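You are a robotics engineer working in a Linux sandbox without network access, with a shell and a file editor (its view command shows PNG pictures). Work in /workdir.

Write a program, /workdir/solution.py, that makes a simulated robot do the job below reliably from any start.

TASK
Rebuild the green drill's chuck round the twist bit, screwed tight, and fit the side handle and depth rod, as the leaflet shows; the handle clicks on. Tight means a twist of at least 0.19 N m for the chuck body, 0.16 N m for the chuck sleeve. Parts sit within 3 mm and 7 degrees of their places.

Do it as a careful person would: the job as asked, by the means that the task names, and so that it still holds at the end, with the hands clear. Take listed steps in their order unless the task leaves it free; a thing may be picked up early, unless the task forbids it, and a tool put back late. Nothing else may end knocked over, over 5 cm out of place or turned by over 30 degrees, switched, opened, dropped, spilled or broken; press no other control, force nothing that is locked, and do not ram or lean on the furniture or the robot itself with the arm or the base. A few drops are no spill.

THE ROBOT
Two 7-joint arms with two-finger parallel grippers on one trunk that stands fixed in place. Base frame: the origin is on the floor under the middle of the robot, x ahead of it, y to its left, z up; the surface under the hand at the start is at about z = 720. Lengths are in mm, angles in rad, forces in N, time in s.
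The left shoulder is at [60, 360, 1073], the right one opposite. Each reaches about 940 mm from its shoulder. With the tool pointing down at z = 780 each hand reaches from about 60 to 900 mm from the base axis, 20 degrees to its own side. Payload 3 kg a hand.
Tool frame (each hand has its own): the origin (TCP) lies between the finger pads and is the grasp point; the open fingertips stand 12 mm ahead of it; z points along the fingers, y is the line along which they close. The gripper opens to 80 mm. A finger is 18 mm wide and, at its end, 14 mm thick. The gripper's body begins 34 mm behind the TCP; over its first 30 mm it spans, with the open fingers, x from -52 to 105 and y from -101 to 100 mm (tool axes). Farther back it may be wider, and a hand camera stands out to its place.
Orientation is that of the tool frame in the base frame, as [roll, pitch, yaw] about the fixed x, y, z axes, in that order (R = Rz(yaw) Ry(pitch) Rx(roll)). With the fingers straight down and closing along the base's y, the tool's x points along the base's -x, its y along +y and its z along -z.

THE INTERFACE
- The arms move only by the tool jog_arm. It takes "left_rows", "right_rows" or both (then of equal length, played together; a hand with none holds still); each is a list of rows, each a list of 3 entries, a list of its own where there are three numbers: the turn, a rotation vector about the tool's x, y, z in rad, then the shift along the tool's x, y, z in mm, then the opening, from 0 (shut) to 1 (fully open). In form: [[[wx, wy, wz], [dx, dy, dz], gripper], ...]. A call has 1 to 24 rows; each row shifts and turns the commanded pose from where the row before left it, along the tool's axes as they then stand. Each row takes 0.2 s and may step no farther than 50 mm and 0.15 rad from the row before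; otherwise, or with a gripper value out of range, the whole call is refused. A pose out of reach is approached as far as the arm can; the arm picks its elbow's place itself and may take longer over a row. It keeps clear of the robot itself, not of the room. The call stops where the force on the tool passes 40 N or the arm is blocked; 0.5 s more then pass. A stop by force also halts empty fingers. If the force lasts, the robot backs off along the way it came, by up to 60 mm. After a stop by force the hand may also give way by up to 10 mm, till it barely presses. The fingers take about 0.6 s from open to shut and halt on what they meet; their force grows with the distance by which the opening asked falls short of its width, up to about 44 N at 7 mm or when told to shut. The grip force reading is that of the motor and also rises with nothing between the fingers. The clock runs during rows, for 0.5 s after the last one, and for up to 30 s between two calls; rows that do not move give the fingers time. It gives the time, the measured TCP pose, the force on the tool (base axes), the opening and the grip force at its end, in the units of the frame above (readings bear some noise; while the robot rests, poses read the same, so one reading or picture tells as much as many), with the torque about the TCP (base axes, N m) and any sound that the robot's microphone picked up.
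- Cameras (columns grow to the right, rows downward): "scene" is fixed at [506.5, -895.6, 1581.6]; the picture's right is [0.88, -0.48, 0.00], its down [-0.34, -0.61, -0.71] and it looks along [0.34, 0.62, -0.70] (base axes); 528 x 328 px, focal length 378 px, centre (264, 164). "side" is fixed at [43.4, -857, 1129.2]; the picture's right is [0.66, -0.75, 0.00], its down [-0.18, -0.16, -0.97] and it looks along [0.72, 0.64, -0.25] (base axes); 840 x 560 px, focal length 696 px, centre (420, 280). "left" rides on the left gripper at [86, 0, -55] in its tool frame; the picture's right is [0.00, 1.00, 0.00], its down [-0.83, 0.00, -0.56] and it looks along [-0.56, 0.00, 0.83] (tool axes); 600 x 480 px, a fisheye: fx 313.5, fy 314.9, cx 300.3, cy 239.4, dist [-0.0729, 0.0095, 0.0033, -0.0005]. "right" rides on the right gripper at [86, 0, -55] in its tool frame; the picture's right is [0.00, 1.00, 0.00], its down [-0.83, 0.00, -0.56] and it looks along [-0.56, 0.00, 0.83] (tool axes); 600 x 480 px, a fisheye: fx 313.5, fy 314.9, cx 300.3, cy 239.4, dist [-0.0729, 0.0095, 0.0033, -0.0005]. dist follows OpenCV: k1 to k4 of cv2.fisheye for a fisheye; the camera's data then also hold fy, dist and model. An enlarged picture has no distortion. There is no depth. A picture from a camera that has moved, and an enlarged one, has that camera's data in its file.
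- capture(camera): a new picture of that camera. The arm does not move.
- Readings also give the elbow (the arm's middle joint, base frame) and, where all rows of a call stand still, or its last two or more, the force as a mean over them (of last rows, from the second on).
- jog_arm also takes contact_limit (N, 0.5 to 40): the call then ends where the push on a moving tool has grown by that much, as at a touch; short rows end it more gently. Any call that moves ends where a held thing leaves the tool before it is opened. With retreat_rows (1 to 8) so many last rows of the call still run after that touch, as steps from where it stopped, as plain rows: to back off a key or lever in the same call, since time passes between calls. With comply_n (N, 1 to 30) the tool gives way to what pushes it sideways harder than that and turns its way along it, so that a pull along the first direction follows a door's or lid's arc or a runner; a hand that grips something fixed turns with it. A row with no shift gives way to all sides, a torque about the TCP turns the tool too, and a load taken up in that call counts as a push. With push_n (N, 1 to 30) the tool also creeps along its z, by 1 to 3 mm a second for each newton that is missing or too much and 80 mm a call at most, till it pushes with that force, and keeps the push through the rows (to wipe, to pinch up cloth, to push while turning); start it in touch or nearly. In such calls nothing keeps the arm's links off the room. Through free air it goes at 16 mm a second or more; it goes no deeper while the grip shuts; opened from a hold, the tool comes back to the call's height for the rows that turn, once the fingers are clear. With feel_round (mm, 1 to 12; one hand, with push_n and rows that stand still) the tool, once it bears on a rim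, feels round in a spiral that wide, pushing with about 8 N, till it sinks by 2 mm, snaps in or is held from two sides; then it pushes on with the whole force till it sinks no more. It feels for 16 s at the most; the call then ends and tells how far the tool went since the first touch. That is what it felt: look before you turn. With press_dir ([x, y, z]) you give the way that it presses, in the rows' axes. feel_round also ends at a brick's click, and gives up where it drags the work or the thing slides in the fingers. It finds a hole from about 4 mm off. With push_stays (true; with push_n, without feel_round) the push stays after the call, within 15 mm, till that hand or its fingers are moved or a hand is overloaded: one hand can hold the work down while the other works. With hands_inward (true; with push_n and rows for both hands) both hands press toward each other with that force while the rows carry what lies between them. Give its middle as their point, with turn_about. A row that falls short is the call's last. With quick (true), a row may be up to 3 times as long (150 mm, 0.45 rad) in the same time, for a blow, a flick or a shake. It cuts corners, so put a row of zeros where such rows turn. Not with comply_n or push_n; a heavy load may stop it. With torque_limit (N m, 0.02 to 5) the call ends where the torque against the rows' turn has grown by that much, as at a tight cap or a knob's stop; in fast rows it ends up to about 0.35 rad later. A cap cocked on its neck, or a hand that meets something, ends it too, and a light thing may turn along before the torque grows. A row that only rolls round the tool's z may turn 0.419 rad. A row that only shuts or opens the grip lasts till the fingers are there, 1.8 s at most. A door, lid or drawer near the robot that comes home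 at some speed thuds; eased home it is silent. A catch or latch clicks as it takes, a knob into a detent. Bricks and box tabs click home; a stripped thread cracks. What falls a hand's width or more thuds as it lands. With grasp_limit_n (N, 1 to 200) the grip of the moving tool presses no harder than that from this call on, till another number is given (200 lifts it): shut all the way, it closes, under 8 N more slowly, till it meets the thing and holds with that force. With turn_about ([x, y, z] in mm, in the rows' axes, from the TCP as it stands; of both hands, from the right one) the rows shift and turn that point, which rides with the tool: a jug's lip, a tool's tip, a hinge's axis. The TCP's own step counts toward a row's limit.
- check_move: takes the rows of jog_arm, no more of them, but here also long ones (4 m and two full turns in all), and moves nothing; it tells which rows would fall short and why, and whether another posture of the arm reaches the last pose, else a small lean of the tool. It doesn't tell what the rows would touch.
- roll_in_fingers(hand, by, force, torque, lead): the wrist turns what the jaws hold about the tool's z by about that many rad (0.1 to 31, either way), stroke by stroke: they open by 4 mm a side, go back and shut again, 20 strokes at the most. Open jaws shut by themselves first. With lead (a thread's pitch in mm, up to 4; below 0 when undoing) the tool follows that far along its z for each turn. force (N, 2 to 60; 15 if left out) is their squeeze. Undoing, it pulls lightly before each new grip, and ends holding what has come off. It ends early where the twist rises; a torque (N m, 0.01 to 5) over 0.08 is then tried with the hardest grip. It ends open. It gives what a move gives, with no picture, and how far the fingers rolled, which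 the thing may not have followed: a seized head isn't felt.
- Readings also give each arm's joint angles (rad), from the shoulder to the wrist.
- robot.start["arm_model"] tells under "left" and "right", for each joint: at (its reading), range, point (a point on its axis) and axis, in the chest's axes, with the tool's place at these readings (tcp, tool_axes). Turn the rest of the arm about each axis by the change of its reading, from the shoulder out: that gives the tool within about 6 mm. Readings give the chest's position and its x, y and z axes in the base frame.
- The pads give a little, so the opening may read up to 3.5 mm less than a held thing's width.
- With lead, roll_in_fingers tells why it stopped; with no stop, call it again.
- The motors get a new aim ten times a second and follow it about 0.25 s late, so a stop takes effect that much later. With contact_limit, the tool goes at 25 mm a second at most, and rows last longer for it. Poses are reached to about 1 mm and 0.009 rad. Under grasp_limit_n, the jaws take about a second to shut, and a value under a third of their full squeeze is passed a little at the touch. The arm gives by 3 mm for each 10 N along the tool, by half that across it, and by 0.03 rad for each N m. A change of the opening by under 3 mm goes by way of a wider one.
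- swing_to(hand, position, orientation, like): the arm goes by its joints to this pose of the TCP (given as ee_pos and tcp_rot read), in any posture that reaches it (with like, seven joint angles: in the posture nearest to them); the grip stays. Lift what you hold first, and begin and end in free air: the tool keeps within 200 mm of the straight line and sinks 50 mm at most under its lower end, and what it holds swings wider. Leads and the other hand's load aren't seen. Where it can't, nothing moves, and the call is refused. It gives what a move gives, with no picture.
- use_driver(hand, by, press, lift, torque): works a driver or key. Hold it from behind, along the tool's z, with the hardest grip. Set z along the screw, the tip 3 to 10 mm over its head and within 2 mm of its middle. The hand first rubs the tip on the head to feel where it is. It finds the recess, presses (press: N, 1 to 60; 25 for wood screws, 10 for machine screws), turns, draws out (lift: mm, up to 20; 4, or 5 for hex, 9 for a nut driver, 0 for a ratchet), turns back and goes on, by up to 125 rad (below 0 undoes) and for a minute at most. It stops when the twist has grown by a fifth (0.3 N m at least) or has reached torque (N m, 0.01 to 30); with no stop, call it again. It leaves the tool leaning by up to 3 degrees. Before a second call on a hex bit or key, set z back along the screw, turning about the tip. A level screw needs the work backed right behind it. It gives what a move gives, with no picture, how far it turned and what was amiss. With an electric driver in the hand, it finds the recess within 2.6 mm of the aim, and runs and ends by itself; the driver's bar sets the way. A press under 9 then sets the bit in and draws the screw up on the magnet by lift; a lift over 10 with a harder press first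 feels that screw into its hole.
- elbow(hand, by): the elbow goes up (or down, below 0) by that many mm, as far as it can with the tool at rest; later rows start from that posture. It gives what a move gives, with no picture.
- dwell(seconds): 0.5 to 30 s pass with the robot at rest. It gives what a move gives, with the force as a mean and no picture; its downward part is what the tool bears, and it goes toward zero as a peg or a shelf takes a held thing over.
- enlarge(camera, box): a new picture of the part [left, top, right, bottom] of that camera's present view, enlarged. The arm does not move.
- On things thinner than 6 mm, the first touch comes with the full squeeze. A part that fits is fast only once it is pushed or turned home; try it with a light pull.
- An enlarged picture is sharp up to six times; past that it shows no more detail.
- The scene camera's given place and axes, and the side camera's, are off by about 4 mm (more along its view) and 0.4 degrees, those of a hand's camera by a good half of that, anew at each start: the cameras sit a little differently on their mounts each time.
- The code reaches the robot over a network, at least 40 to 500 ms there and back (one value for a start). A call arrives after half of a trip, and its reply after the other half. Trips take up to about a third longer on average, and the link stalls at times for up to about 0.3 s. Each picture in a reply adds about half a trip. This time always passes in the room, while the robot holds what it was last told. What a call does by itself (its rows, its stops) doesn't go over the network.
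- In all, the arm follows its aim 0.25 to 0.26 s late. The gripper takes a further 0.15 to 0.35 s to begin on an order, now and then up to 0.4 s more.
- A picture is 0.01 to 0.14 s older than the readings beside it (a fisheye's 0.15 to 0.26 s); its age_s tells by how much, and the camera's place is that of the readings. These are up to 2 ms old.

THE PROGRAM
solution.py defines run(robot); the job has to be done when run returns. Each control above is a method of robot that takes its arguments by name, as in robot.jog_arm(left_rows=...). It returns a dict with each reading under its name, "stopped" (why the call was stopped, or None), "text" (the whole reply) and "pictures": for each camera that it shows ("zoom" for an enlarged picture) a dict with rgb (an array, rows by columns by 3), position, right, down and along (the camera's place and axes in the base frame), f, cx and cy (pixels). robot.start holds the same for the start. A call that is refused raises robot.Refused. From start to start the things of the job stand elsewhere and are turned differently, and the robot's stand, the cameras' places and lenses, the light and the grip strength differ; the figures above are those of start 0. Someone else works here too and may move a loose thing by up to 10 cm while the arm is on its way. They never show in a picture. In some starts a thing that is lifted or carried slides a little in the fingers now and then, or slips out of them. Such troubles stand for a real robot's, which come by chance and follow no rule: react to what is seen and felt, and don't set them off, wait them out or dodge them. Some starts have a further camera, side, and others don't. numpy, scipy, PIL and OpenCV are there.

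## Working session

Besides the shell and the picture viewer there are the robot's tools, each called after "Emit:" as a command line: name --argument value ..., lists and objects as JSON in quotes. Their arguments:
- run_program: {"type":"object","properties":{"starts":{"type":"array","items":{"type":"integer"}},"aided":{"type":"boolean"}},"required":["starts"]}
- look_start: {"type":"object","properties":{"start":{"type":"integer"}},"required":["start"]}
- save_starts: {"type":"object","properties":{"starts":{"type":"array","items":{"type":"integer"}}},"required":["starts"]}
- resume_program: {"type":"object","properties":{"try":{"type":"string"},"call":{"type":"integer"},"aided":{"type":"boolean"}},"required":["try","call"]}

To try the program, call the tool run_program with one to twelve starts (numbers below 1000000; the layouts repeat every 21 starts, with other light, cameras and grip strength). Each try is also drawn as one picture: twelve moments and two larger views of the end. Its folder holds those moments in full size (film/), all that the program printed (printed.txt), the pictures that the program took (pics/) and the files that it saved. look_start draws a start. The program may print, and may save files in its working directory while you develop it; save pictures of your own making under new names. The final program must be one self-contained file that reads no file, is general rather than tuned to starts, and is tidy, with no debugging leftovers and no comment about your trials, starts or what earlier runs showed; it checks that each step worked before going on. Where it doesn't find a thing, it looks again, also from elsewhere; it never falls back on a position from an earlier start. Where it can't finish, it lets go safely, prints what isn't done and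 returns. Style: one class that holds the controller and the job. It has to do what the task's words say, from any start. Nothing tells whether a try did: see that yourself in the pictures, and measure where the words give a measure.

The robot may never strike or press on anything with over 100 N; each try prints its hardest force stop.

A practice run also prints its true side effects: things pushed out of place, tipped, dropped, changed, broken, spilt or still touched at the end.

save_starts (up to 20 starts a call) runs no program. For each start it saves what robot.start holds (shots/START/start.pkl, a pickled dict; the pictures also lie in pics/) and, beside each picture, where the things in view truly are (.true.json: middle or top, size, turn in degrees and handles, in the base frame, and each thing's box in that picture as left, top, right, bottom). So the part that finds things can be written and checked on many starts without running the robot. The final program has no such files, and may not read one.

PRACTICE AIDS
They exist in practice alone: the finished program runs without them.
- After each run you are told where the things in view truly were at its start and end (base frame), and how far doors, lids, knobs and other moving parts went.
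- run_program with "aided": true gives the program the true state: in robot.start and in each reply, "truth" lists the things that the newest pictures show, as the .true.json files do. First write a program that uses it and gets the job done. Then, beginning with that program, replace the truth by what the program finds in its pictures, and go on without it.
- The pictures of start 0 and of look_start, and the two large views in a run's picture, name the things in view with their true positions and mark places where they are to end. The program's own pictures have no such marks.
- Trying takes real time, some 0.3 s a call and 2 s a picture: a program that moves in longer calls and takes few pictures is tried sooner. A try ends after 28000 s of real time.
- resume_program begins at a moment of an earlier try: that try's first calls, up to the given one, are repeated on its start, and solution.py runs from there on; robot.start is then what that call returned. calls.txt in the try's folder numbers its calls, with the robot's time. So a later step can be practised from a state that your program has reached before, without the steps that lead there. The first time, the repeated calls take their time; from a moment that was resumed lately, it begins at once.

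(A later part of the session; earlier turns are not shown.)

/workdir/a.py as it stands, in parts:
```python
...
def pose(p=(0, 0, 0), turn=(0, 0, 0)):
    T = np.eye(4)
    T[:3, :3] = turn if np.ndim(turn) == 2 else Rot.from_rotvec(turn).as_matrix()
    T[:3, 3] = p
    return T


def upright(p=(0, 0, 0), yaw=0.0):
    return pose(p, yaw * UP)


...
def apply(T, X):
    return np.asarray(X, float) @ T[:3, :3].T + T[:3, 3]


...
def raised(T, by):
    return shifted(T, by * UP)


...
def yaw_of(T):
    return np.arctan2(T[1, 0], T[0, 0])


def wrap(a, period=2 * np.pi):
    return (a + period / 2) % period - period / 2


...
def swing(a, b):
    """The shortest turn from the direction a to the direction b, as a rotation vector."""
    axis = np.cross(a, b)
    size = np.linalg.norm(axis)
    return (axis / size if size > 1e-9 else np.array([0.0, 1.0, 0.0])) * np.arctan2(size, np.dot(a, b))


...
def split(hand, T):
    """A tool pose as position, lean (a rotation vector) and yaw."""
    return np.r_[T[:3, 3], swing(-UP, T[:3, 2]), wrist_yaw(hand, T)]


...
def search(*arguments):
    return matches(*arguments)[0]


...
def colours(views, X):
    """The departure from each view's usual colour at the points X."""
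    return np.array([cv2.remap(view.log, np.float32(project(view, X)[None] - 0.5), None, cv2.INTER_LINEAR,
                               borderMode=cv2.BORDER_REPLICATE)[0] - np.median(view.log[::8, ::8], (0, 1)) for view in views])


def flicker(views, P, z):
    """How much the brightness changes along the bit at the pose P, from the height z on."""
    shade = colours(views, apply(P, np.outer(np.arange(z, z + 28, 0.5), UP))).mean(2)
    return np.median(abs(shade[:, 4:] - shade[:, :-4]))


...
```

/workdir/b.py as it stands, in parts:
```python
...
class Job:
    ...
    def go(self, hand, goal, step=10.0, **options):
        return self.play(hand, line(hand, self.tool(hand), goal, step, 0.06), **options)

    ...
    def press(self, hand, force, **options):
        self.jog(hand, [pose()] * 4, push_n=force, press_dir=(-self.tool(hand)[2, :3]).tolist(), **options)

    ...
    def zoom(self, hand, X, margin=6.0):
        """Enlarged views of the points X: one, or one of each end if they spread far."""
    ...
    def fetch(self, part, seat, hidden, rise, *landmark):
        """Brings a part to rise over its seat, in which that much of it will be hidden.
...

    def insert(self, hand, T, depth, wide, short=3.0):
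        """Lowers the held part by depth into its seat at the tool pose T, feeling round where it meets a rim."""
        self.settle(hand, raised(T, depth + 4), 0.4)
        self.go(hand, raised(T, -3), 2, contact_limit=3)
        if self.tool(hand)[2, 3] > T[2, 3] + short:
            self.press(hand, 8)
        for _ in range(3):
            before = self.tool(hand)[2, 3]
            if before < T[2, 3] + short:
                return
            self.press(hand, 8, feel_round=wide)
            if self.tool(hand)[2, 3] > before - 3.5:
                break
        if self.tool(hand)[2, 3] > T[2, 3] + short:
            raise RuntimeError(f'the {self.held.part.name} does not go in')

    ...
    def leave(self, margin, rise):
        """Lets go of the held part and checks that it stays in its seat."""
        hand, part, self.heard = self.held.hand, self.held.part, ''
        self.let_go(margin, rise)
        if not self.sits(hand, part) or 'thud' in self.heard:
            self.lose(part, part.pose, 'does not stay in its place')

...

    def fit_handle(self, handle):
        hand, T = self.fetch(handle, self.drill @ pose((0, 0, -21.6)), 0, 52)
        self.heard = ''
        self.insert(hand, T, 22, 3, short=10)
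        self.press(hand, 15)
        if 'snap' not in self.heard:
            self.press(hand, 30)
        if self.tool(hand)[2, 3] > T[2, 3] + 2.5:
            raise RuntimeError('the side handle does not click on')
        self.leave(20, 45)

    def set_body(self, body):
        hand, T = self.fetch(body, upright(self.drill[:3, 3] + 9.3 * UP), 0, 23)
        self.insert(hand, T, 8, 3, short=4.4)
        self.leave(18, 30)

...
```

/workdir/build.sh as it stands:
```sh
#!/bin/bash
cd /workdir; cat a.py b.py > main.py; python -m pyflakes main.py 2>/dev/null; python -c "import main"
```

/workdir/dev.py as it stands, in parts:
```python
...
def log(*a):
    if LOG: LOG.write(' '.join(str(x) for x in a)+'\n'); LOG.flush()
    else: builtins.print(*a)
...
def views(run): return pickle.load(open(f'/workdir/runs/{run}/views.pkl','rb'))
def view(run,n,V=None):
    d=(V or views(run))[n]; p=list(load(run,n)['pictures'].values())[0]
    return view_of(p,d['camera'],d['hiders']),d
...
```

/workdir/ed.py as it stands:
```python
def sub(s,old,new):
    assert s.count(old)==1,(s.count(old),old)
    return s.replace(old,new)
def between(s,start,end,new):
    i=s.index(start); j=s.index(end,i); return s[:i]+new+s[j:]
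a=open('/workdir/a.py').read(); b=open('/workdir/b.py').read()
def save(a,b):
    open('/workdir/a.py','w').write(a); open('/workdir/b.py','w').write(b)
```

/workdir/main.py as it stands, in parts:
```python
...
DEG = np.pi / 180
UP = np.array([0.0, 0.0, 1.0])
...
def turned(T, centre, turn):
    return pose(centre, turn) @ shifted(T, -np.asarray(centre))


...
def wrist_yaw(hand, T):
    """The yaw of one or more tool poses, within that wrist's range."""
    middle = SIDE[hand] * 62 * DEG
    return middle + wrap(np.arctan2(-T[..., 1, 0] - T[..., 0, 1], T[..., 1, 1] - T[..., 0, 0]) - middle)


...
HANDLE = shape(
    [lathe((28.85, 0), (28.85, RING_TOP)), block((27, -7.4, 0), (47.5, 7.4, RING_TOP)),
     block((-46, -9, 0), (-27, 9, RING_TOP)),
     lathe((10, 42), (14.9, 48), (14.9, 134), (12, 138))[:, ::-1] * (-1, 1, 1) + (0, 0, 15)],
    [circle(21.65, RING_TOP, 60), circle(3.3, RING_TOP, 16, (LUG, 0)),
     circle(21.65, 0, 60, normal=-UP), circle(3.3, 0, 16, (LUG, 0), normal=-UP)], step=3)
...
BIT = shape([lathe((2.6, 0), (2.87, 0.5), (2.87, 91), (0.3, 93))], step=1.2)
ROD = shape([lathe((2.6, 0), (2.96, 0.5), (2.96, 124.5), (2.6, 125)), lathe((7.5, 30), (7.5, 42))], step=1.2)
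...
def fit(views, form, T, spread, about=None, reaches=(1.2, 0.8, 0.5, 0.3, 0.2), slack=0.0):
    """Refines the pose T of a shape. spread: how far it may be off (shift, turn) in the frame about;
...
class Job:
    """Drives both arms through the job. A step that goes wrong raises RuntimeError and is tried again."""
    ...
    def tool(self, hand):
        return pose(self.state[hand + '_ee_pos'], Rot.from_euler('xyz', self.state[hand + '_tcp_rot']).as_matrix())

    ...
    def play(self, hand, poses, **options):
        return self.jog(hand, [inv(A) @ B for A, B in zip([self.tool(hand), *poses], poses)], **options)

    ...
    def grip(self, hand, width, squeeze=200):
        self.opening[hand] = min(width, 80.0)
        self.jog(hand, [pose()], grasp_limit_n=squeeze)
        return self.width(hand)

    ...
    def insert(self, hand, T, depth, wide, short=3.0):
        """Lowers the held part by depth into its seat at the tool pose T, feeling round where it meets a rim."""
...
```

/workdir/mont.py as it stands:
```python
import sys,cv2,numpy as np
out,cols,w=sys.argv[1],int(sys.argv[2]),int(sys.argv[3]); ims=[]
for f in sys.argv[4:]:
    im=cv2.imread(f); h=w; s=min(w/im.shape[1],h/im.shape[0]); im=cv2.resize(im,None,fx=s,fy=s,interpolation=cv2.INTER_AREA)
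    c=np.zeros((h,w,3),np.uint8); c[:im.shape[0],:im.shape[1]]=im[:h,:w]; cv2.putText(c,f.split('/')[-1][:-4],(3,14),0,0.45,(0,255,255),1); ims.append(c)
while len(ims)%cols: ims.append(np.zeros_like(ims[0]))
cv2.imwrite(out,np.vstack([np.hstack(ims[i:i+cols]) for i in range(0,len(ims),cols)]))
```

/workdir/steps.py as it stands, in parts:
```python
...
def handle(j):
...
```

```bash
cd /workdir && cat > solution.py <<'EOF'
import sys; sys.path.insert(0,'/workdir')
from main import *
def run(robot):
    j=Job(robot); h='right'; j.opening[h]=0
    def tr():
        r=robot.capture(camera='right'); return [(t['centre'],t['yaw'],t['tilt']) for t in r['truth'] if 'handle' in t['name']]
    print(tr(), j.state['right_moment'])
    T0=j.tool(h)
    for k in (1,2,3,4,5,6):
        j.play(h,[turned(T0,np.array([780,-130,930.]),-k*DEG*UP)]*3)
        print(k,np.round(np.degrees(wrist_yaw(h,j.tool(h))-wrist_yaw(h,T0)),1),j.state['right_moment'],j.state['right_ft_force'],j.heard,tr())
    j.grip(h,78); print(tr())
EOF
```

```text
(no output)
```

Emit:
resume_program --try "runs/028_start74" --call 66 --aided true

```text
start 74: the program ran to its end; ended at 163 s after 15 calls; force stops 0; side effects: none; picture: runs/029_start74/film.png
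truly, at the start (base frame, mm): chuck jaw middle [775.0, 181.0, 761.0], turned -90.0 degrees; chuck jaw middle [775.0, 131.0, 761.0], turned -90.0 degrees; chuck jaw middle [775.0, 81.0, 761.0], turned -90.0 degrees; lacing twist bit middle [825.0, 130.0, 772.0], turned -90.0 degrees; depth rod middle [825.0, 70.0, 787.0], turned -90.0 degrees; side handle middle [686.0, 201.0, 735.0], turned 80.0 degrees; chuck body middle [625.0, -143.0, 736.0], turned 52.0 degrees; chuck sleeve middle [701.0, -424.0, 738.0], turned -42.0 degrees; spare burr middle [825.0, 190.0, 756.0], turned -90.0 degrees
truly, at the end (base frame, mm): chuck jaw middle [775.0, 131.0, 761.0], turned -90.0 degrees; lacing twist bit middle [825.0, 130.0, 772.0], turned -90.0 degrees; depth rod middle [825.0, 70.0, 787.0], turned -90.0 degrees; side handle middle [783.0, -84.0, 937.0], turned -94.0 degrees; chuck body middle [625.0, -143.0, 736.0], turned 52.0 degrees; chuck sleeve middle [701.0, -424.0, 738.0], turned -42.0 degrees; drill leaflet middle [1027.0, -425.0, 853.0], turned -86.0 degrees
[([778.0, -84.0, 937.0], -88.0, 8)] [0.01, 0.14, -0.04]
1 -0.8 [0.07, 0.12, 0.03] [-0.9, 0.7, 12.7]  [([779.0, -84.0, 937.0], -89.0, 8)]
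2 -1.8 [0.11, 0.1, 0.16] [-1.1, 0.7, 10.1]  [([780.0, -84.0, 937.0], -90.0, 7)]
3 -3.0 [0.08, 0.09, 0.17] [-3.2, -1.0, 8.4]  [([781.0, -84.0, 937.0], -91.0, 7)]
4 -4.1 [0.07, 0.07, 0.12] [-2.9, -0.9, 5.7]  [([781.0, -84.0, 937.0], -92.0, 7)]
5 -5.1 [0.08, -0.05, 0.08] [2.9, -0.9, 2.3]  [([782.0, -84.0, 937.0], -93.0, 6)]
6 -6.1 [0.06, -0.08, 0.07] [1.2, -2.8, -0.8]  [([783.0, -84.0, 937.0], -94.0, 6)]
[([783.0, -84.0, 937.0], -94.0, 6)]
```

```bash
cd /workdir && grep -h "snap" runs/028_start69/log.txt | cut -c1-160; sed -i "s/print(tr(), j.state\['right_moment'\])/print(robot.start['text'][-200:], tr(), j.state['right_moment'])/" solution.py; grep -n "insert<fit_handle" -A3 runs/028_start69/log.txt | cut -c1-120
```

```text
#47 t=94.2 press<fit_handle  right=4 push_n=15 p=[779.6 -130.7 934.5] F=[-5.2 -1.2 12.9] Mz=-0.01 w=57.6  heard: snap
43:#46 t=92.8 insert<fit_handle  right=15 cl=3 p=[779.6 -130.9 935.7] F=[0.5 0.3 1.2] Mz=0.01 w=57.6  stopped in row 15:
44-#47 t=94.2 press<fit_handle  right=4 push_n=15 p=[779.6 -130.7 934.5] F=[-5.2 -1.2 12.9] Mz=-0.01 w=57.6  heard: snap
45-#48 t=96.1 grip<let_go  right=1 grasp_limit_n=200 p=[779.6 -130.7 934.5] F=[0.3 0.4 -0.4] Mz=0.0 w=77.5  
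46-#49 t=97.9 lift<let_go  right=6 p=[779.5 -130.3 970.4] F=[0.2 -0.5 -0.7] Mz=0.02 w=77.5  
```

Emit:
resume_program --try "runs/028_start69" --call 47 --aided true

```text
start 69: the program ran to its end; ended at 105 s after 15 calls; force stops 0; side effects: none; picture: runs/030_start69/film.png
truly, at the start (base frame, mm): chuck jaw middle [775.0, 181.0, 761.0], turned -90.0 degrees; chuck jaw middle [775.0, 131.0, 761.0], turned -90.0 degrees; chuck jaw middle [775.0, 81.0, 761.0], turned -90.0 degrees; lacing twist bit middle [825.0, 130.0, 772.0], turned -90.0 degrees; depth rod middle [825.0, 70.0, 787.0], turned -90.0 degrees; side handle middle [666.0, 61.0, 735.0], turned 60.0 degrees; chuck body middle [847.0, -344.0, 736.0], turned -97.0 degrees; chuck sleeve middle [634.0, -140.0, 738.0], turned -134.0 degrees
truly, at the end (base frame, mm): chuck jaw middle [775.0, 181.0, 761.0], turned -90.0 degrees; chuck jaw middle [775.0, 131.0, 761.0], turned -90.0 degrees; chuck jaw middle [775.0, 81.0, 761.0], turned -90.0 degrees; lacing twist bit middle [825.0, 130.0, 772.0], turned -90.0 degrees; depth rod middle [825.0, 70.0, 787.0], turned -90.0 degrees; side handle middle [779.0, -85.0, 933.0], turned -89.0 degrees; chuck body middle [847.0, -344.0, 736.0], turned -97.0 degrees; chuck sleeve middle [634.0, -140.0, 738.0], turned -134.0 degrees
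, 1224.9]
right joints allow a turn about the tool's z of: [3.142, -2.967]
chest position: [-0.3, 0.1, 1073.0]
chest axes: [[1.0, 0.0, 0.0003], [0.0, 1.0, -0.0001], [-0.0003, 0.0001, 1.0]]
heard: snap [([779.0, -85.0, 933.0], -89.0, 0)] [-0.06, 0.08, 0.04]
1 -0.1 [0.15, 0.15, 0.56] [-1.6, -1.5, 13.6]  [([779.0, -85.0, 933.0], -89.0, 0)]
2 -1.0 [0.03, -0.1, 0.89] [-1.7, -0.1, 12.5]  [([779.0, -85.0, 933.0], -89.0, 0)]
3 -3.8 [0.0, -0.1, 0.6] [-1.2, 0.9, 11.2]  [([779.0, -85.0, 933.0], -89.0, 0)]
4 -4.1 [-0.06, -0.3, 0.5] [0.5, 0.4, 10.3]  [([779.0, -85.0, 933.0], -89.0, 0)]
5 -4.8 [0.01, -0.1, 0.62] [0.4, 0.7, 8.0]  [([779.0, -85.0, 933.0], -89.0, 0)]
6 -6.2 [0.07, 0.0, 0.63] [3.7, 0.2, 6.8]  [([779.0, -85.0, 933.0], -89.0, 0)]
[([779.0, -85.0, 933.0], -89.0, 0)]
```

```bash
cd /workdir && cat > tmp/sq.py <<'EOF'
import sys; sys.path.insert(0,'/workdir')
from dev import *
import glob
for r in sorted(glob.glob('/workdir/runs/02[68]_*')):
    run=r.split('/')[-1]; V=views(run)
    ns=[n for n,d in V.items() if d['part']=='side handle' and 'check_hold' in d['stack']]
    if not ns: continue
    ns=[n for n in ns if n>=ns[-1]-1]
    vs=[view(run,n,V)[0] for n in ns]; d=V[ns[-1]]
    P0=d['T']@d['hold']; t=[t for t in d['truth'] if 'handle' in t['name']][0]
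    out=[]
    for e in (-4.3,0,3.6):
        P=P0@upright(yaw=e*DEG)
        P=search(vs,HANDLE,[P@upright(yaw=a*DEG) for a in range(-6,7)],0.7,2*UP)
        P,share=fit(vs,HANDLE,P,(0.5,0.5,2,0.03,0.03,0.03),P)
        out.append(f'{np.degrees(yaw_of(P)):.1f}/{share:.2f}')
    print(run,len(ns),'prior %.1f'%np.degrees(yaw_of(P0)),'true',t['yaw'],t['tilt'],out)
EOF
python tmp/sq.py
```

```text
026_start45 2 prior 122.1 true 122.0 0 ['122.2/0.81', '122.2/0.80', '122.2/0.80']
026_start47 2 prior 2.9 true 3.0 0 ['3.4/0.88', '3.5/0.87', '3.4/0.88']
026_start48 2 prior 60.1 true 60.0 0 ['59.6/0.85', '59.6/0.85', '59.6/0.85']
026_start54 2 prior 126.8 true 128.0 0 ['127.7/0.85', '127.7/0.85', '127.7/0.85']
028_start60 2 prior -120.4 true -120.0 0 ['-120.4/0.85', '-120.4/0.85', '-120.4/0.85']
028_start63 2 prior -106.3 true -107.0 0 ['-106.4/0.83', '-106.4/0.83', '-106.4/0.83']
028_start64 2 prior -120.5 true -120.0 0 ['-120.2/0.80', '-120.2/0.81', '-120.2/0.81']
028_start68 2 prior 2.7 true 2.0 0 ['2.3/0.92', '2.3/0.92', '2.3/0.92']
028_start69 2 prior 59.6 true 59.0 0 ['59.0/0.80', '59.0/0.80', '59.0/0.80']
028_start71 2 prior -119.7 true -120.0 0 ['-120.4/0.83', '-120.4/0.83', '-120.4/0.83']
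028_start74 2 prior 58.1 true 59.0 0 ['57.8/0.92', '57.8/0.91', '57.8/0.92']
028_start77 2 prior -119.5 true -120.0 0 ['-120.5/0.85', '-120.5/0.85', '-120.5/0.84']
```

```bash
cd /workdir && cat > tmp/e_c8_2.py <<'EOF'
import sys; sys.path.insert(0,'/workdir')
from ed import *
b=between(b,"    def fit_handle(self, handle):","    def set_body(",'''    def square(self, hand, seat):
        """Turns the held handle, whose ring is on the collar, to the heading of its seat."""
        P = self.tool(hand) @ self.held.hold
        views = self.zoom(hand, apply(P, self.handle.skin), 9)
        P = search(views, HANDLE, [P @ upright(yaw=a * DEG) for a in range(-7, 8)], 0.7, 2 * UP)
        P, share = fit(views, HANDLE, P, (0.5, 0.5, 2, 0.03, 0.03, 0.03), P)
        off = wrap(yaw_of(seat) - yaw_of(P))
        if share > 0.6 and abs(off) > DEG:
            self.go(hand, turned(self.tool(hand), seat[:3, 3], off * UP), contact_limit=10)

    def fit_handle(self, handle):
        seat = self.drill @ pose((0, 0, -21.6))
        hand, T = self.fetch(handle, seat, 0, 52)
        self.heard = ''
        self.insert(hand, raised(T, 9), 13, 3, force=5)
        if 'snap' not in self.heard:
            self.square(hand, seat)
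        for force in (10, 15, 30):
            if 'snap' not in self.heard:
                self.press(hand, force)
        if self.tool(hand)[2, 3] > T[2, 3] + 2.5:
            raise RuntimeError('the side handle does not click on')
        self.leave(20, 45)

''')
b=sub(b,"def insert(self, hand, T, depth, wide, short=3.0):","def insert(self, hand, T, depth, wide, short=3.0, force=8):")
b=sub(b,"self.press(hand, 8, feel_round=wide)","self.press(hand, force, feel_round=wide)")
save(a,b)
EOF
python tmp/e_c8_2.py && ./build.sh; grep -B14 -A22 "247 Trouble" runs/028_start63/log.txt | cut -c1-210
```

```text
#234 t=547.3 set_down<fetch  left=18 cl=2 p=[646.8 19.1 745.7] F=[0.5 -0.7 0.1] Mz=-0.02 w=8.7  stopped in row 13: CONTACT
#235 t=548.8 grip<let_go  left=1 grasp_limit_n=200 p=[646.8 19.0 745.7] F=[0.4 -0.1 0.5] Mz=0.0 w=31.7  
#236 t=550.5 lift<let_go  left=4 p=[645.5 18.4 779.0] F=[0.2 0.8 -0.8] Mz=0.01 w=31.7  
  plan chuck jaw right grip 8 at [641.  18. 746.  -0.  -8.   0.  -0.] to [ 768. -136.  988.    4.   -7.    0.   28.] True 0.43 0.74 cpu2.2
#237 t=558.0 travel<park  left=21 p=[479.2 380.0 1035.6] F=[0.0 0.0 -0.1] Mz=-0.01 w=31.7 cpu2.4 
#238 t=559.7 park<travel swing_to hand=left p=[480.1 379.8 1033.8] F=[0.1 -0.8 -0.1] Mz=0.0 w=31.7  
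#239 t=564.5 travel<take  right=17 p=[640.3 16.8 777.9] F=[0.8 0.0 -0.3] Mz=0.0 w=28.3  
  fit 241 take JAW [648.37  17.58 719.98] yaw171.9 tilt0.0 share=0.48 err[-19.6  -0.6  11. ] true yaw179.0 tilt83 z[718.0, 732.0]
#242 t=568.4 settle<take  right=3 cl=8 p=[643.9 17.2 777.1] F=[-0.9 0.2 -0.3] Mz=-0.02 w=28.3  
#243 t=569.5 settle<take  right=1 cl=8 p=[643.3 19.1 779.3] F=[0.4 0.3 0.3] Mz=-0.03 w=28.3  
#244 t=570.6 settle<take  right=1 cl=8 p=[643.3 19.0 778.1] F=[0.1 -0.4 -0.2] Mz=-0.02 w=28.3  
#245 t=571.7 settle<take  right=1 cl=8 p=[644.1 18.3 778.1] F=[0.1 -0.6 0.2] Mz=-0.01 w=28.3  
#246 t=574.0 take<fetch  right=7 cl=5 p=[642.6 17.9 747.4] F=[-0.4 -0.9 0.9] Mz=0.04 w=28.3  
#247 t=575.5 grip<take  right=1 grasp_limit_n=200 p=[642.7 17.7 747.5] F=[-0.7 0.6 -0.4] Mz=0.02 w=0.0  
>>> 247 Trouble: the chuck jaw does not come between the fingers.
#248 t=577.0 grip<back_off  right=1 grasp_limit_n=200 p=[642.7 17.7 747.4] F=[-0.5 0.3 0.9] Mz=0.03 w=10.3  
#249 t=581.9 travel<park  right=18 p=[478.0 -380.7 1031.5] F=[-0.4 0.2 0.0] Mz=0.04 w=10.3  
#250 t=585.9 travel<look_over  left=14 p=[549.6 17.9 934.8] F=[-1.3 0.3 0.1] Mz=0.04 w=0.4  
#253 t=592.9 travel<near_views  left=7 p=[659.1 16.0 804.1] F=[0.6 0.7 0.7] Mz=0.0 w=79.9 cpu2.7 
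#256 t=598.9 travel<near_views  left=13 p=[658.7 18.6 803.1] F=[1.0 0.5 0.2] Mz=-0.03 w=79.9  
  fit 258 <genexpr> CREASED_JAW [652.6   17.77 723.44] yaw179.4 tilt82.3 share=0.75 
  plan chuck jaw left grip 46 at [ 669.   18.  733.    0.    0.    0. -181.] to [647.  18. 733.   0.   0.   0. -60.] False 1.26 4.82 cpu9.0
#259 t=621.2 travel<take  left=24 p=[665.1 17.3 766.8] F=[0.4 -0.8 -0.4] Mz=-0.02 w=27.8 cpu14.5 
#260 t=622.7 travel<take  left=3 p=[668.7 17.7 766.4] F=[-1.1 -0.2 0.6] Mz=-0.04 w=27.8  
  fit 262 take JAW [653.36  17.69 723.62] yaw179.3 tilt82.3 share=0.87 err[ 0.4 -0.5 -0.2] true yaw179.0 tilt83 z[718.0, 732.0]
#263 t=626.1 settle<take  left=1 cl=8 p=[670.2 17.7 764.2] F=[0.6 -0.5 -1.0] Mz=-0.01 w=27.8  
#264 t=628.2 take<fetch  left=6 cl=5 p=[669.9 17.8 736.1] F=[0.0 0.5 0.1] Mz=0.01 w=27.8  
#265 t=631.0 take<fetch  left=8 cl=2 p=[669.8 17.1 732.5] F=[-0.4 0.4 0.0] Mz=0.02 w=27.8  stopped in row 8: CONTACT
#266 t=632.5 grip<take  left=1 grasp_limit_n=200 p=[670.0 17.2 732.5] F=[0.5 -0.1 0.7] Mz=-0.02 w=5.6  
#267 t=634.3 fetch<fit_jaw  left=5 p=[668.6 17.3 778.4] F=[-1.0 0.4 -0.3] Mz=-0.01 w=5.6  
#268 t=641.6 travel<carry  left=24 p=[647.9 18.4 777.3] F=[-0.3 0.1 -0.5] Mz=-0.01 w=5.6 cpu1.6 
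#269 t=642.9 travel<carry  left=2 p=[647.6 18.2 777.0] F=[0.5 0.6 -0.3] Mz=-0.02 w=5.6  
#270 t=645.4 set_down<fetch  left=8 cl=4 p=[645.8 17.3 738.0] F=[0.8 -0.6 1.2] Mz=-0.01 w=5.6  
#271 t=648.4 set_down<fetch  left=15 cl=2 p=[647.5 18.0 732.3] F=[0.3 0.0 0.4] Mz=-0.01 w=5.6  stopped in row 11: CONTACT
#272 t=649.9 grip<let_go  left=1 grasp_limit_n=200 p=[647.4 18.1 732.4] F=[-0.7 0.0 0.3] Mz=0.0 w=28.6  
#273 t=651.6 lift<let_go  left=4 p=[647.4 18.4 764.7] F=[-0.4 -0.6 0.3] Mz=0.01 w=28.6  
  plan chuck jaw right grip 40 at [645.  22. 735. -45. -26.   0. 120.] to [639.  13. 742.  15. -26.   0.  30.] False 1.66 2.24 cpu13.3
```

```bash
cd /workdir && grep -B26 -A14 "281 Trouble" runs/028_start77/log.txt | cut -c1-210
```

```text
#257 t=562.1 travel<side_views  right=20 p=[617.0 -273.0 1143.9] F=[0.2 -0.7 -0.1] Mz=-0.04 w=80.1  
  fit 259 side_views BODY [ 779.69 -129.78  944.48] yaw94.5 tilt0.0 share=0.70 err[-0.3  0.2 -0. ] true yaw95.0 tilt0 z[944.0, 977.0]
  fit 262 refit_hold BIT [ 655.62 -126.58 1014.73] yaw-15.6 tilt0.1 share=0.71 err[ 0.6 -0.5  5.2] true yaw-56.0 tilt0 z[1010.0, 1103.0]
  fit 262 refit_hold BIT [ 655.62 -126.6  1009.94] yaw-15.6 tilt0.1 share=0.84 err[ 0.6 -0.5  0.4] true yaw-56.0 tilt0 z[1010.0, 1103.0]
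  fit 262 refit_hold BIT [ 655.62 -126.6  1009.93] yaw-15.6 tilt0.1 share=0.84 err[ 0.6 -0.5  0.4] true yaw-56.0 tilt0 z[1010.0, 1103.0]
  fit 262 refit_hold BIT [ 655.62 -126.61 1006.52] yaw-15.6 tilt0.1 share=0.78 err[ 0.6 -0.5 -3. ] true yaw-56.0 tilt0 z[1010.0, 1103.0]
  fit 262 refit_hold BIT [ 655.62 -126.61 1002.3 ] yaw-15.6 tilt0.1 share=0.74 err[ 0.6 -0.5 -7.2] true yaw-56.0 tilt0 z[1010.0, 1103.0]
  fit 262 refit_hold BIT [ 655.61 -126.62  997.45] yaw-15.6 tilt0.1 share=0.69 err[  0.6  -0.5 -12. ] true yaw-56.0 tilt0 z[1010.0, 1103.0]
  fit 262 refit_hold BIT [ 655.61 -126.63  992.85] yaw-15.6 tilt0.1 share=0.65 err[  0.6  -0.5 -16.7] true yaw-56.0 tilt0 z[1010.0, 1103.0]
  fit 262 refit_hold BIT [ 655.63 -126.64  989.58] yaw-15.6 tilt0.1 share=0.65 err[  0.6  -0.5 -19.9] true yaw-56.0 tilt0 z[1010.0, 1103.0]
#263 t=572.2 travel<park  right=20 p=[480.1 -381.4 1034.4] F=[-0.1 -0.3 0.0] Mz=0.0 w=80.1 cpu2.8 
#264 t=574.8 travel<carry  left=5 p=[777.7 -129.4 1082.6] F=[-0.4 0.9 0.6] Mz=0.0 w=5.4  
#265 t=575.9 settle<insert  left=2 cl=8 p=[778.1 -130.1 1073.2] F=[0.0 -0.3 -0.2] Mz=0.0 w=5.4  
#266 t=576.8 settle<insert  left=1 cl=8 p=[778.0 -130.4 1073.3] F=[0.2 0.4 -0.2] Mz=-0.04 w=5.4  
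#267 t=577.6 settle<insert  left=1 cl=8 p=[777.4 -129.3 1073.7] F=[0.6 0.5 -0.4] Mz=-0.02 w=5.4  
#268 t=578.5 settle<insert  left=1 cl=8 p=[777.4 -129.3 1072.7] F=[-0.1 0.0 0.4] Mz=0.0 w=5.4  
#269 t=583.4 insert<fit_bit  left=20 cl=3 p=[778.4 -129.5 1037.3] F=[-0.4 0.0 -0.3] Mz=0.03 w=5.4  stopped in row 20: CONTACT
#270 t=584.9 press<fit_bit  left=4 push_n=10 p=[778.1 -129.3 1037.2] F=[0.1 0.6 9.2] Mz=0.01 w=5.4  
#271 t=586.5 grip<let_go  left=1 grasp_limit_n=200 p=[778.0 -129.1 1037.2] F=[0.0 0.6 0.0] Mz=-0.01 w=22.4  
#272 t=587.8 lift<let_go  left=3 p=[778.7 -129.2 1049.9] F=[0.6 -0.4 0.2] Mz=0.0 w=22.4  
  fit 274 sits BIT [ 780.22 -129.59  961.6 ] yaw-15.5 tilt0.1 share=0.79 err[ 0.2  0.3 -0.9] true yaw-56.0 tilt0 z[962.0, 1055.0]
#275 t=590.6 lift<sits  left=2 p=[778.7 -129.5 1065.1] F=[-0.5 0.6 -0.3] Mz=0.05 w=22.4  
  fit 277 sits BIT [ 780.24 -129.53  961.79] yaw-15.5 tilt0.1 share=0.72 err[ 0.2  0.4 -0.7] true yaw-56.0 tilt0 z[962.0, 1055.0]
#278 t=593.2 lift<sits  left=2 p=[777.8 -129.0 1080.1] F=[-1.2 0.5 -0.3] Mz=-0.02 w=22.4  
  fit 280 sits BIT [ 780.25 -129.49  961.6 ] yaw-15.5 tilt0.1 share=0.76 err[ 0.2  0.5 -0.9] true yaw-56.0 tilt0 z[962.0, 1055.0]
#281 t=596.0 lift<sits  left=2 p=[779.1 -128.3 1094.0] F=[-0.6 -0.4 0.1] Mz=-0.02 w=22.4  
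>>> 281 Trouble: the twist bit does not stay in its place.
#282 t=597.2 grip<back_off  left=1 grasp_limit_n=200 p=[779.0 -128.4 1094.3] F=[0.2 -0.3 -0.2] Mz=0.01 w=32.4  
#283 t=602.8 travel<park  left=20 p=[480.9 380.0 1032.9] F=[0.1 0.4 -0.2] Mz=0.01 w=32.4  
#284 t=604.8 park<travel swing_to hand=left p=[480.3 380.0 1034.0] F=[0.0 -1.0 0.2] Mz=0.0 w=32.4  
#285 t=608.8 travel<near_views  right=14 p=[780.8 -128.7 1107.7] F=[0.1 -1.1 0.1] Mz=0.0 w=80.1  
#288 t=615.0 travel<near_views  right=18 p=[779.3 -129.2 1106.1] F=[0.2 -0.5 -1.0] Mz=0.03 w=80.1  
  fit 290 <genexpr> BIT [ 780.14 -129.67  960.93] yaw94.5 tilt0.1 share=0.72 err[ 0.2  0.3 -1.6] true yaw-56.0 tilt0 z[962.0, 1055.0]
  plan chuck sleeve right grip 0 at [ 601. -237.  739.   26.   45.   -0.  -30.] to [ 781. -134.  979.   50.   13.   -0.  -76.] True 1.09 0.80 cpu4.3
#291 t=628.0 travel<take  right=24 p=[640.7 -200.1 879.7] F=[0.2 0.2 -0.6] Mz=-0.03 w=63.9 cpu5.9 
#292 t=631.2 travel<take  right=13 p=[602.4 -236.1 769.4] F=[0.3 1.0 0.2] Mz=0.01 w=63.9  
  fit 294 take SLEEVE [ 596.18 -234.04  719.9 ] yaw-30.0 tilt0.0 share=0.80 err[ 0.2 -0.  -0.1] true yaw-113.0 tilt0 z[720.0, 756.0]
#295 t=633.9 settle<take  right=1 cl=8 p=[599.9 -236.4 771.1] F=[0.0 0.2 0.5] Mz=-0.02 w=63.9  
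#296 t=636.0 take<fetch  right=7 cl=5 p=[600.0 -237.1 738.3] F=[0.9 0.3 -0.5] Mz=0.01 w=63.9  
#297 t=637.8 grip<take  right=1 grasp_limit_n=200 p=[599.9 -236.8 738.6] F=[-0.6 -0.6 0.1] Mz=0.03 w=42.2  
#298 t=639.4 fetch<set_sleeve  right=5 p=[599.7 -237.9 783.8] F=[0.8 -0.1 -1.8] Mz=-0.04 w=42.2  
```

```bash
cd /workdir && grep -B24 -A2 "566 Trouble" runs/028_start60/log.txt | cut -c1-210; grep -A24 "566 Trouble" runs/028_start60/log.txt | grep -E "fit|insert" | cut -c1-200
```

```text
#547 t=1346.5 take<fetch  left=3 cl=5 p=[820.1 78.6 833.6] F=[0.2 -0.1 0.3] Mz=-0.01 w=28.4  
#548 t=1347.9 grip<take  left=1 grasp_limit_n=200 p=[820.1 78.8 833.5] F=[0.4 -0.1 0.3] Mz=0.04 w=4.7  
#549 t=1350.8 fetch<fit_rod  left=11 p=[820.2 78.7 877.4] F=[-0.3 0.6 -0.2] Mz=0.01 w=4.7  
#550 t=1357.5 travel<carry  left=24 p=[645.9 -148.5 1047.4] F=[-0.4 -0.6 -0.4] Mz=0.0 w=4.7  
#551 t=1359.0 travel<carry  left=4 p=[644.8 -172.2 1060.0] F=[0.1 -1.2 -0.8] Mz=-0.05 w=4.7  
#552 t=1366.5 travel<side_views  right=24 p=[616.8 -329.9 1088.7] F=[0.5 -0.4 -0.8] Mz=0.0 w=79.7 cpu2.0 
#553 t=1368.2 travel<side_views  right=5 p=[655.7 -323.7 1096.9] F=[-0.7 -0.2 0.5] Mz=0.02 w=79.7  
  fit 555 side_views SLEEVE [ 779.55 -130.    955.63] yaw-0.2 tilt0.0 share=0.88 err[-0.5 -0.   0.6] true yaw-113.0 tilt0 z[955.0, 991.0]
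  fit 558 refit_hold ROD [ 655.75 -171.44  956.32] yaw-178.0 tilt0.1 share=0.70 err[0.8 0.6 4.8] true yaw-29.0 tilt0 z[951.0, 1076.0]
  fit 558 refit_hold ROD [ 655.75 -171.43  951.31] yaw-178.1 tilt0.1 share=0.89 err[ 0.8  0.6 -0.2] true yaw-29.0 tilt0 z[951.0, 1076.0]
  fit 558 refit_hold ROD [ 655.75 -171.42  951.31] yaw-178.1 tilt0.1 share=0.89 err[ 0.8  0.6 -0.2] true yaw-29.0 tilt0 z[951.0, 1076.0]
  fit 558 refit_hold ROD [ 655.75 -171.44  949.57] yaw-178.1 tilt0.1 share=0.75 err[ 0.8  0.6 -1.9] true yaw-29.0 tilt0 z[951.0, 1076.0]
  fit 558 refit_hold ROD [ 655.74 -171.45  945.24] yaw-178.0 tilt0.1 share=0.72 err[ 0.8  0.6 -6.3] true yaw-29.0 tilt0 z[951.0, 1076.0]
  fit 558 refit_hold ROD [ 655.75 -171.46  941.25] yaw-178.0 tilt0.1 share=0.64 err[  0.8   0.5 -10.3] true yaw-29.0 tilt0 z[951.0, 1076.0]
  fit 558 refit_hold ROD [ 655.8 -171.6  935.1] yaw-178.1 tilt0.1 share=0.55 err[  0.8   0.4 -16.4] true yaw-29.0 tilt0 z[951.0, 1076.0]
  fit 558 refit_hold ROD [ 655.81 -171.71  932.23] yaw-178.0 tilt0.1 share=0.54 err[  0.8   0.4 -19.3] true yaw-29.0 tilt0 z[951.0, 1076.0]
#559 t=1383.2 travel<park  right=24 p=[341.9 -380.8 1034.0] F=[-1.0 -0.4 -1.0] Mz=0.03 w=79.7 cpu6.5 
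#560 t=1385.0 travel<park  right=5 p=[483.1 -382.1 1034.4] F=[0.4 0.1 0.5] Mz=0.0 w=79.7  
#561 t=1387.3 travel<carry  left=5 p=[769.8 -168.9 1060.3] F=[-0.3 -0.2 1.5] Mz=-0.04 w=4.7  
#562 t=1388.6 settle<insert  left=3 cl=8 p=[768.8 -171.3 1049.4] F=[-0.4 -0.5 -0.5] Mz=0.0 w=4.7  
#563 t=1389.6 settle<insert  left=1 cl=8 p=[769.6 -170.4 1048.8] F=[-0.2 -0.5 -1.1] Mz=0.01 w=4.7  
#564 t=1391.3 insert<fit_rod  left=19 cl=3 p=[769.2 -170.6 1044.6] F=[0.1 0.6 0.5] Mz=0.01 w=4.7  stopped in row 5: CONTACT
#565 t=1392.8 press<insert  left=4 push_n=8 p=[768.8 -170.7 1044.5] F=[-0.5 0.4 8.7] Mz=0.01 w=4.7  
#566 t=1409.7 press<insert  left=4 push_n=8 feel_round=3 p=[768.6 -172.8 1043.2] F=[1.0 0.6 8.6] Mz=0.0 w=4.7  the left tool went since the first touch: [-0.2 -2.1 -1.4]
>>> 566 Trouble: the depth rod does not go in.
#567 t=1411.1 back_off  left=3 cl=15 p=[769.2 -172.0 1052.6] F=[0.3 -0.2 0.7] Mz=0.0 w=4.7  
#568 t=1413.8 travel<carry  left=5 p=[645.0 -173.1 1060.4] F=[-0.1 1.1 -0.1] Mz=0.02 w=4.6  
  fit 572 side_views SLEEVE [ 779.62 -130.09  955.44] yaw-0.2 tilt0.0 share=0.87 err[-0.4 -0.1  0.4] true yaw-113.0 tilt0 z[955.0, 991.0]
  fit 575 refit_hold ROD [ 655.06 -173.12  956.79] yaw179.3 tilt0.5 share=0.73 err[ 0.6 -0.3  3.3] true yaw-23.0 tilt0 z[953.0, 1079.0]
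  fit 575 refit_hold ROD [ 655.02 -173.11  953.35] yaw179.4 tilt0.5 share=0.88 err[ 0.6 -0.3 -0.2] true yaw-23.0 tilt0 z[953.0, 1079.0]
  fit 575 refit_hold ROD [ 655.04 -173.12  952.81] yaw179.4 tilt0.5 share=0.87 err[ 0.6 -0.3 -0.7] true yaw-23.0 tilt0 z[953.0, 1079.0]
  fit 575 refit_hold ROD [ 655.02 -173.11  950.37] yaw179.4 tilt0.5 share=0.78 err[ 0.5 -0.2 -3.1] true yaw-23.0 tilt0 z[953.0, 1079.0]
  fit 575 refit_hold ROD [ 654.99 -173.12  946.44] yaw179.4 tilt0.5 share=0.71 err[ 0.5 -0.2 -7.1] true yaw-23.0 tilt0 z[953.0, 1079.0]
  fit 575 refit_hold ROD [ 654.71 -172.46  939.45] yaw179.3 tilt0.8 share=0.55 err[  0.4   0.  -14.1] true yaw-23.0 tilt0 z[953.0, 1079.0]
  fit 575 refit_hold ROD [ 662.29 -172.45  937.38] yaw179.5 tilt3.6 share=0.45 err[  3.4   0.  -16.2] true yaw-23.0 tilt0 z[953.0, 1079.0]
  fit 575 refit_hold ROD [ 654.96 -173.47  931.6 ] yaw179.7 tilt0.4 share=0.53 err[  0.4  -0.4 -21.9] true yaw-23.0 tilt0 z[953.0, 1079.0]
#579 t=1446.5 settle<insert  left=3 cl=8 p=[768.7 -170.2 1047.3] F=[-0.4 -0.4 0.1] Mz=-0.02 w=4.6  
#580 t=1447.5 settle<insert  left=1 cl=8 p=[769.9 -169.3 1047.2] F=[0.5 1.0 -1.3] Mz=-0.01 w=4.6  
#581 t=1452.3 insert<fit_rod  left=19 cl=3 p=[769.7 -170.6 1013.3] F=[0.9 0.3 0.3] Mz=0.02 w=4.6  stopped in row 19: CONTACT
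#582 t=1453.8 press<fit_rod  left=4 push_n=10 p=[769.6 -170.9 1013.1] F=[-0.4 1.4 9.6] Mz=-0.04 w=4.7  
  fit 587 sits ROD [ 780.68 -170.41  905.47] yaw-178.8 tilt0.3 share=0.93 err[-0.  -0.4 -1. ] true yaw-21.0 tilt0 z[906.0, 1031.0]
```

```bash
cd /workdir && cat > tmp/fl.py <<'EOF'
import sys; sys.path.insert(0,'/workdir')
from dev import *
import glob,re
for r in sorted(glob.glob('/workdir/runs/02[3568]_*')):
    run=r.split('/')[-1]
    try: V=views(run)
    except Exception: continue
    out=[]
    for l in open(r+'/log.txt'):
        m=re.match(r'\s+fit (\d+) sits BIT \[\s*([-\d.]+)\s+([-\d.]+)\s+([-\d.]+)\s*\]',l)
        if m:
            n=int(m[1]); v=view(run,n,V)[0]; P=upright([float(m[i]) for i in (2,3,4)])
            out.append('%d %.3f/%.3f'%(n,flicker([v],P,60),flicker([v],P,45)))
    print(run,out)
EOF
python tmp/fl.py; python mont.py tmp/m.png 4 320 runs/028_start77/ov/027[47]*BIT*.jpg runs/028_start77/ov/0290*BIT[01].jpg
```

```text
023_start1 ['354 0.046/0.038']
023_start10 ['309 0.054/0.056']
023_start13 ['247 0.105/0.095']
023_start16 ['258 0.068/0.094']
023_start20 ['358 0.094/0.086']
023_start4 ['335 0.135/0.082']
025_start44 []
025_start49 ['329 0.044/0.100', '332 0.089/0.012']
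025_start50 ['291 0.158/0.076']
025_start51 []
025_start57 []
025_start59 []
026_start45 ['480 0.113/0.085']
026_start47 []
026_start48 []
026_start54 ['405 0.042/0.086', '408 0.080/0.060']
028_start60 ['435 0.053/0.056', '438 0.054/0.068']
028_start63 ['413 0.070/0.072']
028_start64 ['265 0.054/0.057']
028_start68 ['268 0.066/0.044']
028_start69 ['241 0.071/0.056', '244 0.062/0.058']
028_start71 ['408 0.098/0.079']
028_start74 ['290 0.047/0.054']
028_start77 ['274 0.044/0.051', '277 0.056/0.053', '280 0.037/0.053']
```

View /workdir/tmp/m.png

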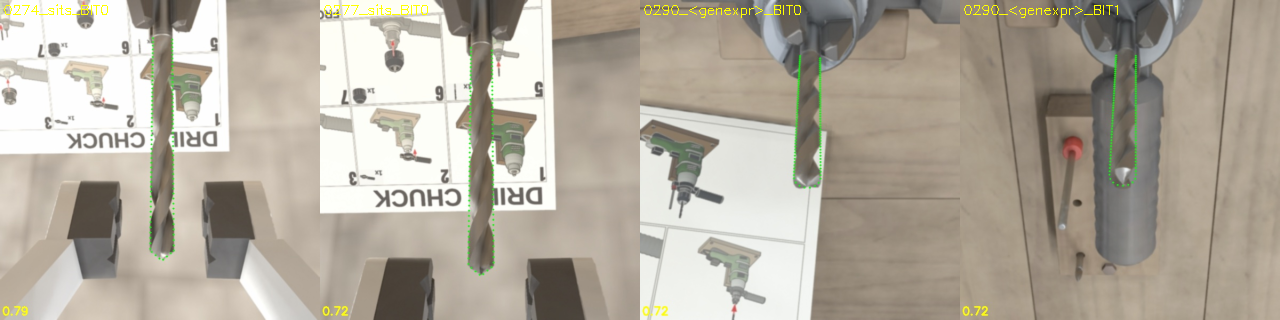

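```bash
cd /workdir && cat > tmp/fl2.py <<'EOF'
import sys; sys.path.insert(0,'/workdir')
from dev import *
import glob,re
def fl(views,P,z,lag,offs,q):
    vals=[]
    for v in views:
        eye=v.camera[:3,3]-apply(P,(0,0,z+14)); side=np.cross(eye,P[:3,2]); side/=np.linalg.norm(side)
        for o in offs:
            s=colours([v],apply(P,np.outer(np.arange(z,z+28,0.5),UP))+o*side).mean(2)[0]
            vals.append(abs(s[lag:]-2*s[lag//2:-(lag//2)]+s[:-lag])/2 if q else abs(s[lag:]-s[:-lag]))
    return np.median(vals)
variants=[(4,(0,),0),(8,(0,),0),(8,(-1.2,0,1.2),0),(16,(-1.2,0,1.2),1),(24,(-1.2,0,1.2),1)]
res={'flute':[],'rod':[],'lyflute':[],'lyshank':[]}
for r in sorted(glob.glob('/workdir/runs/02[23568]_*')):
    run=r.split('/')[-1]
    try: V=views(run)
    except Exception: continue
    for l in open(r+'/log.txt'):
        m=re.match(r'\s+fit (\d+) sits (BIT|ROD) \[\s*([-\d.]+)\s+([-\d.]+)\s+([-\d.]+)\s*\]',l)
        if m:
            n=int(m[1]); v=view(run,n,V)[0]; P=upright([float(m[i]) for i in (3,4,5)])
            res['flute' if m[2]=='BIT' else 'rod'].append([fl([v],P,60 if m[2]=='BIT' else 85,*x) for x in variants])
        m=re.match(r'\s+fit (\d+) take BIT \[\s*([-\d.]+)\s+([-\d.]+)\s+([-\d.]+)\s*\].*err\[([^\]]*)\] true yaw([-\d.]+) tilt90',l)
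        if m:
            n=int(m[1]); t=[t for t in V[n]['truth'] if 'bit' in t['name']][0]; foot=np.array([float(m[i]) for i in (2,3,4)]); c=np.array(t['centre'])+np.array(m[5].split(),float)
            ax=(c-foot)/np.linalg.norm(c-foot); P=pose(foot,swing(UP,ax)); vs=[view(run,k,V)[0] for k in (n-1,n) if k in V]
            res['lyflute'].append([fl(vs,P,60,*x) for x in variants]); res['lyshank'].append([fl(vs,P,4,*x) for x in variants])
np.set_printoptions(precision=3)
for k,v in res.items(): print(k,len(v)); print(np.percentile(v,[0,10,50,90,100],axis=0))
EOF
python tmp/fl2.py
```

```text
flute 24
[[0.037 0.075 0.082 0.06  0.113]
 [0.044 0.119 0.105 0.08  0.136]
 [0.064 0.147 0.142 0.137 0.172]
 [0.111 0.195 0.2   0.159 0.236]
 [0.158 0.304 0.3   0.286 0.4  ]]
rod 18
[[0.015 0.02  0.019 0.015 0.019]
 [0.017 0.022 0.029 0.019 0.027]
 [0.023 0.036 0.049 0.026 0.037]
 [0.034 0.051 0.078 0.044 0.065]
 [0.039 0.057 0.084 0.053 0.085]]
lyflute 13
[[0.017 0.039 0.036 0.028 0.036]
 [0.025 0.063 0.062 0.043 0.05 ]
 [0.079 0.168 0.238 0.186 0.255]
 [0.184 0.348 0.285 0.304 0.434]
 [0.216 0.475 0.414 0.34  0.518]]
lyshank 13
[[0.004 0.008 0.006 0.003 0.004]
 [0.008 0.016 0.009 0.004 0.007]
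 [0.013 0.02  0.02  0.011 0.018]
 [0.023 0.045 0.055 0.023 0.044]
 [0.047 0.096 0.064 0.027 0.047]]
```

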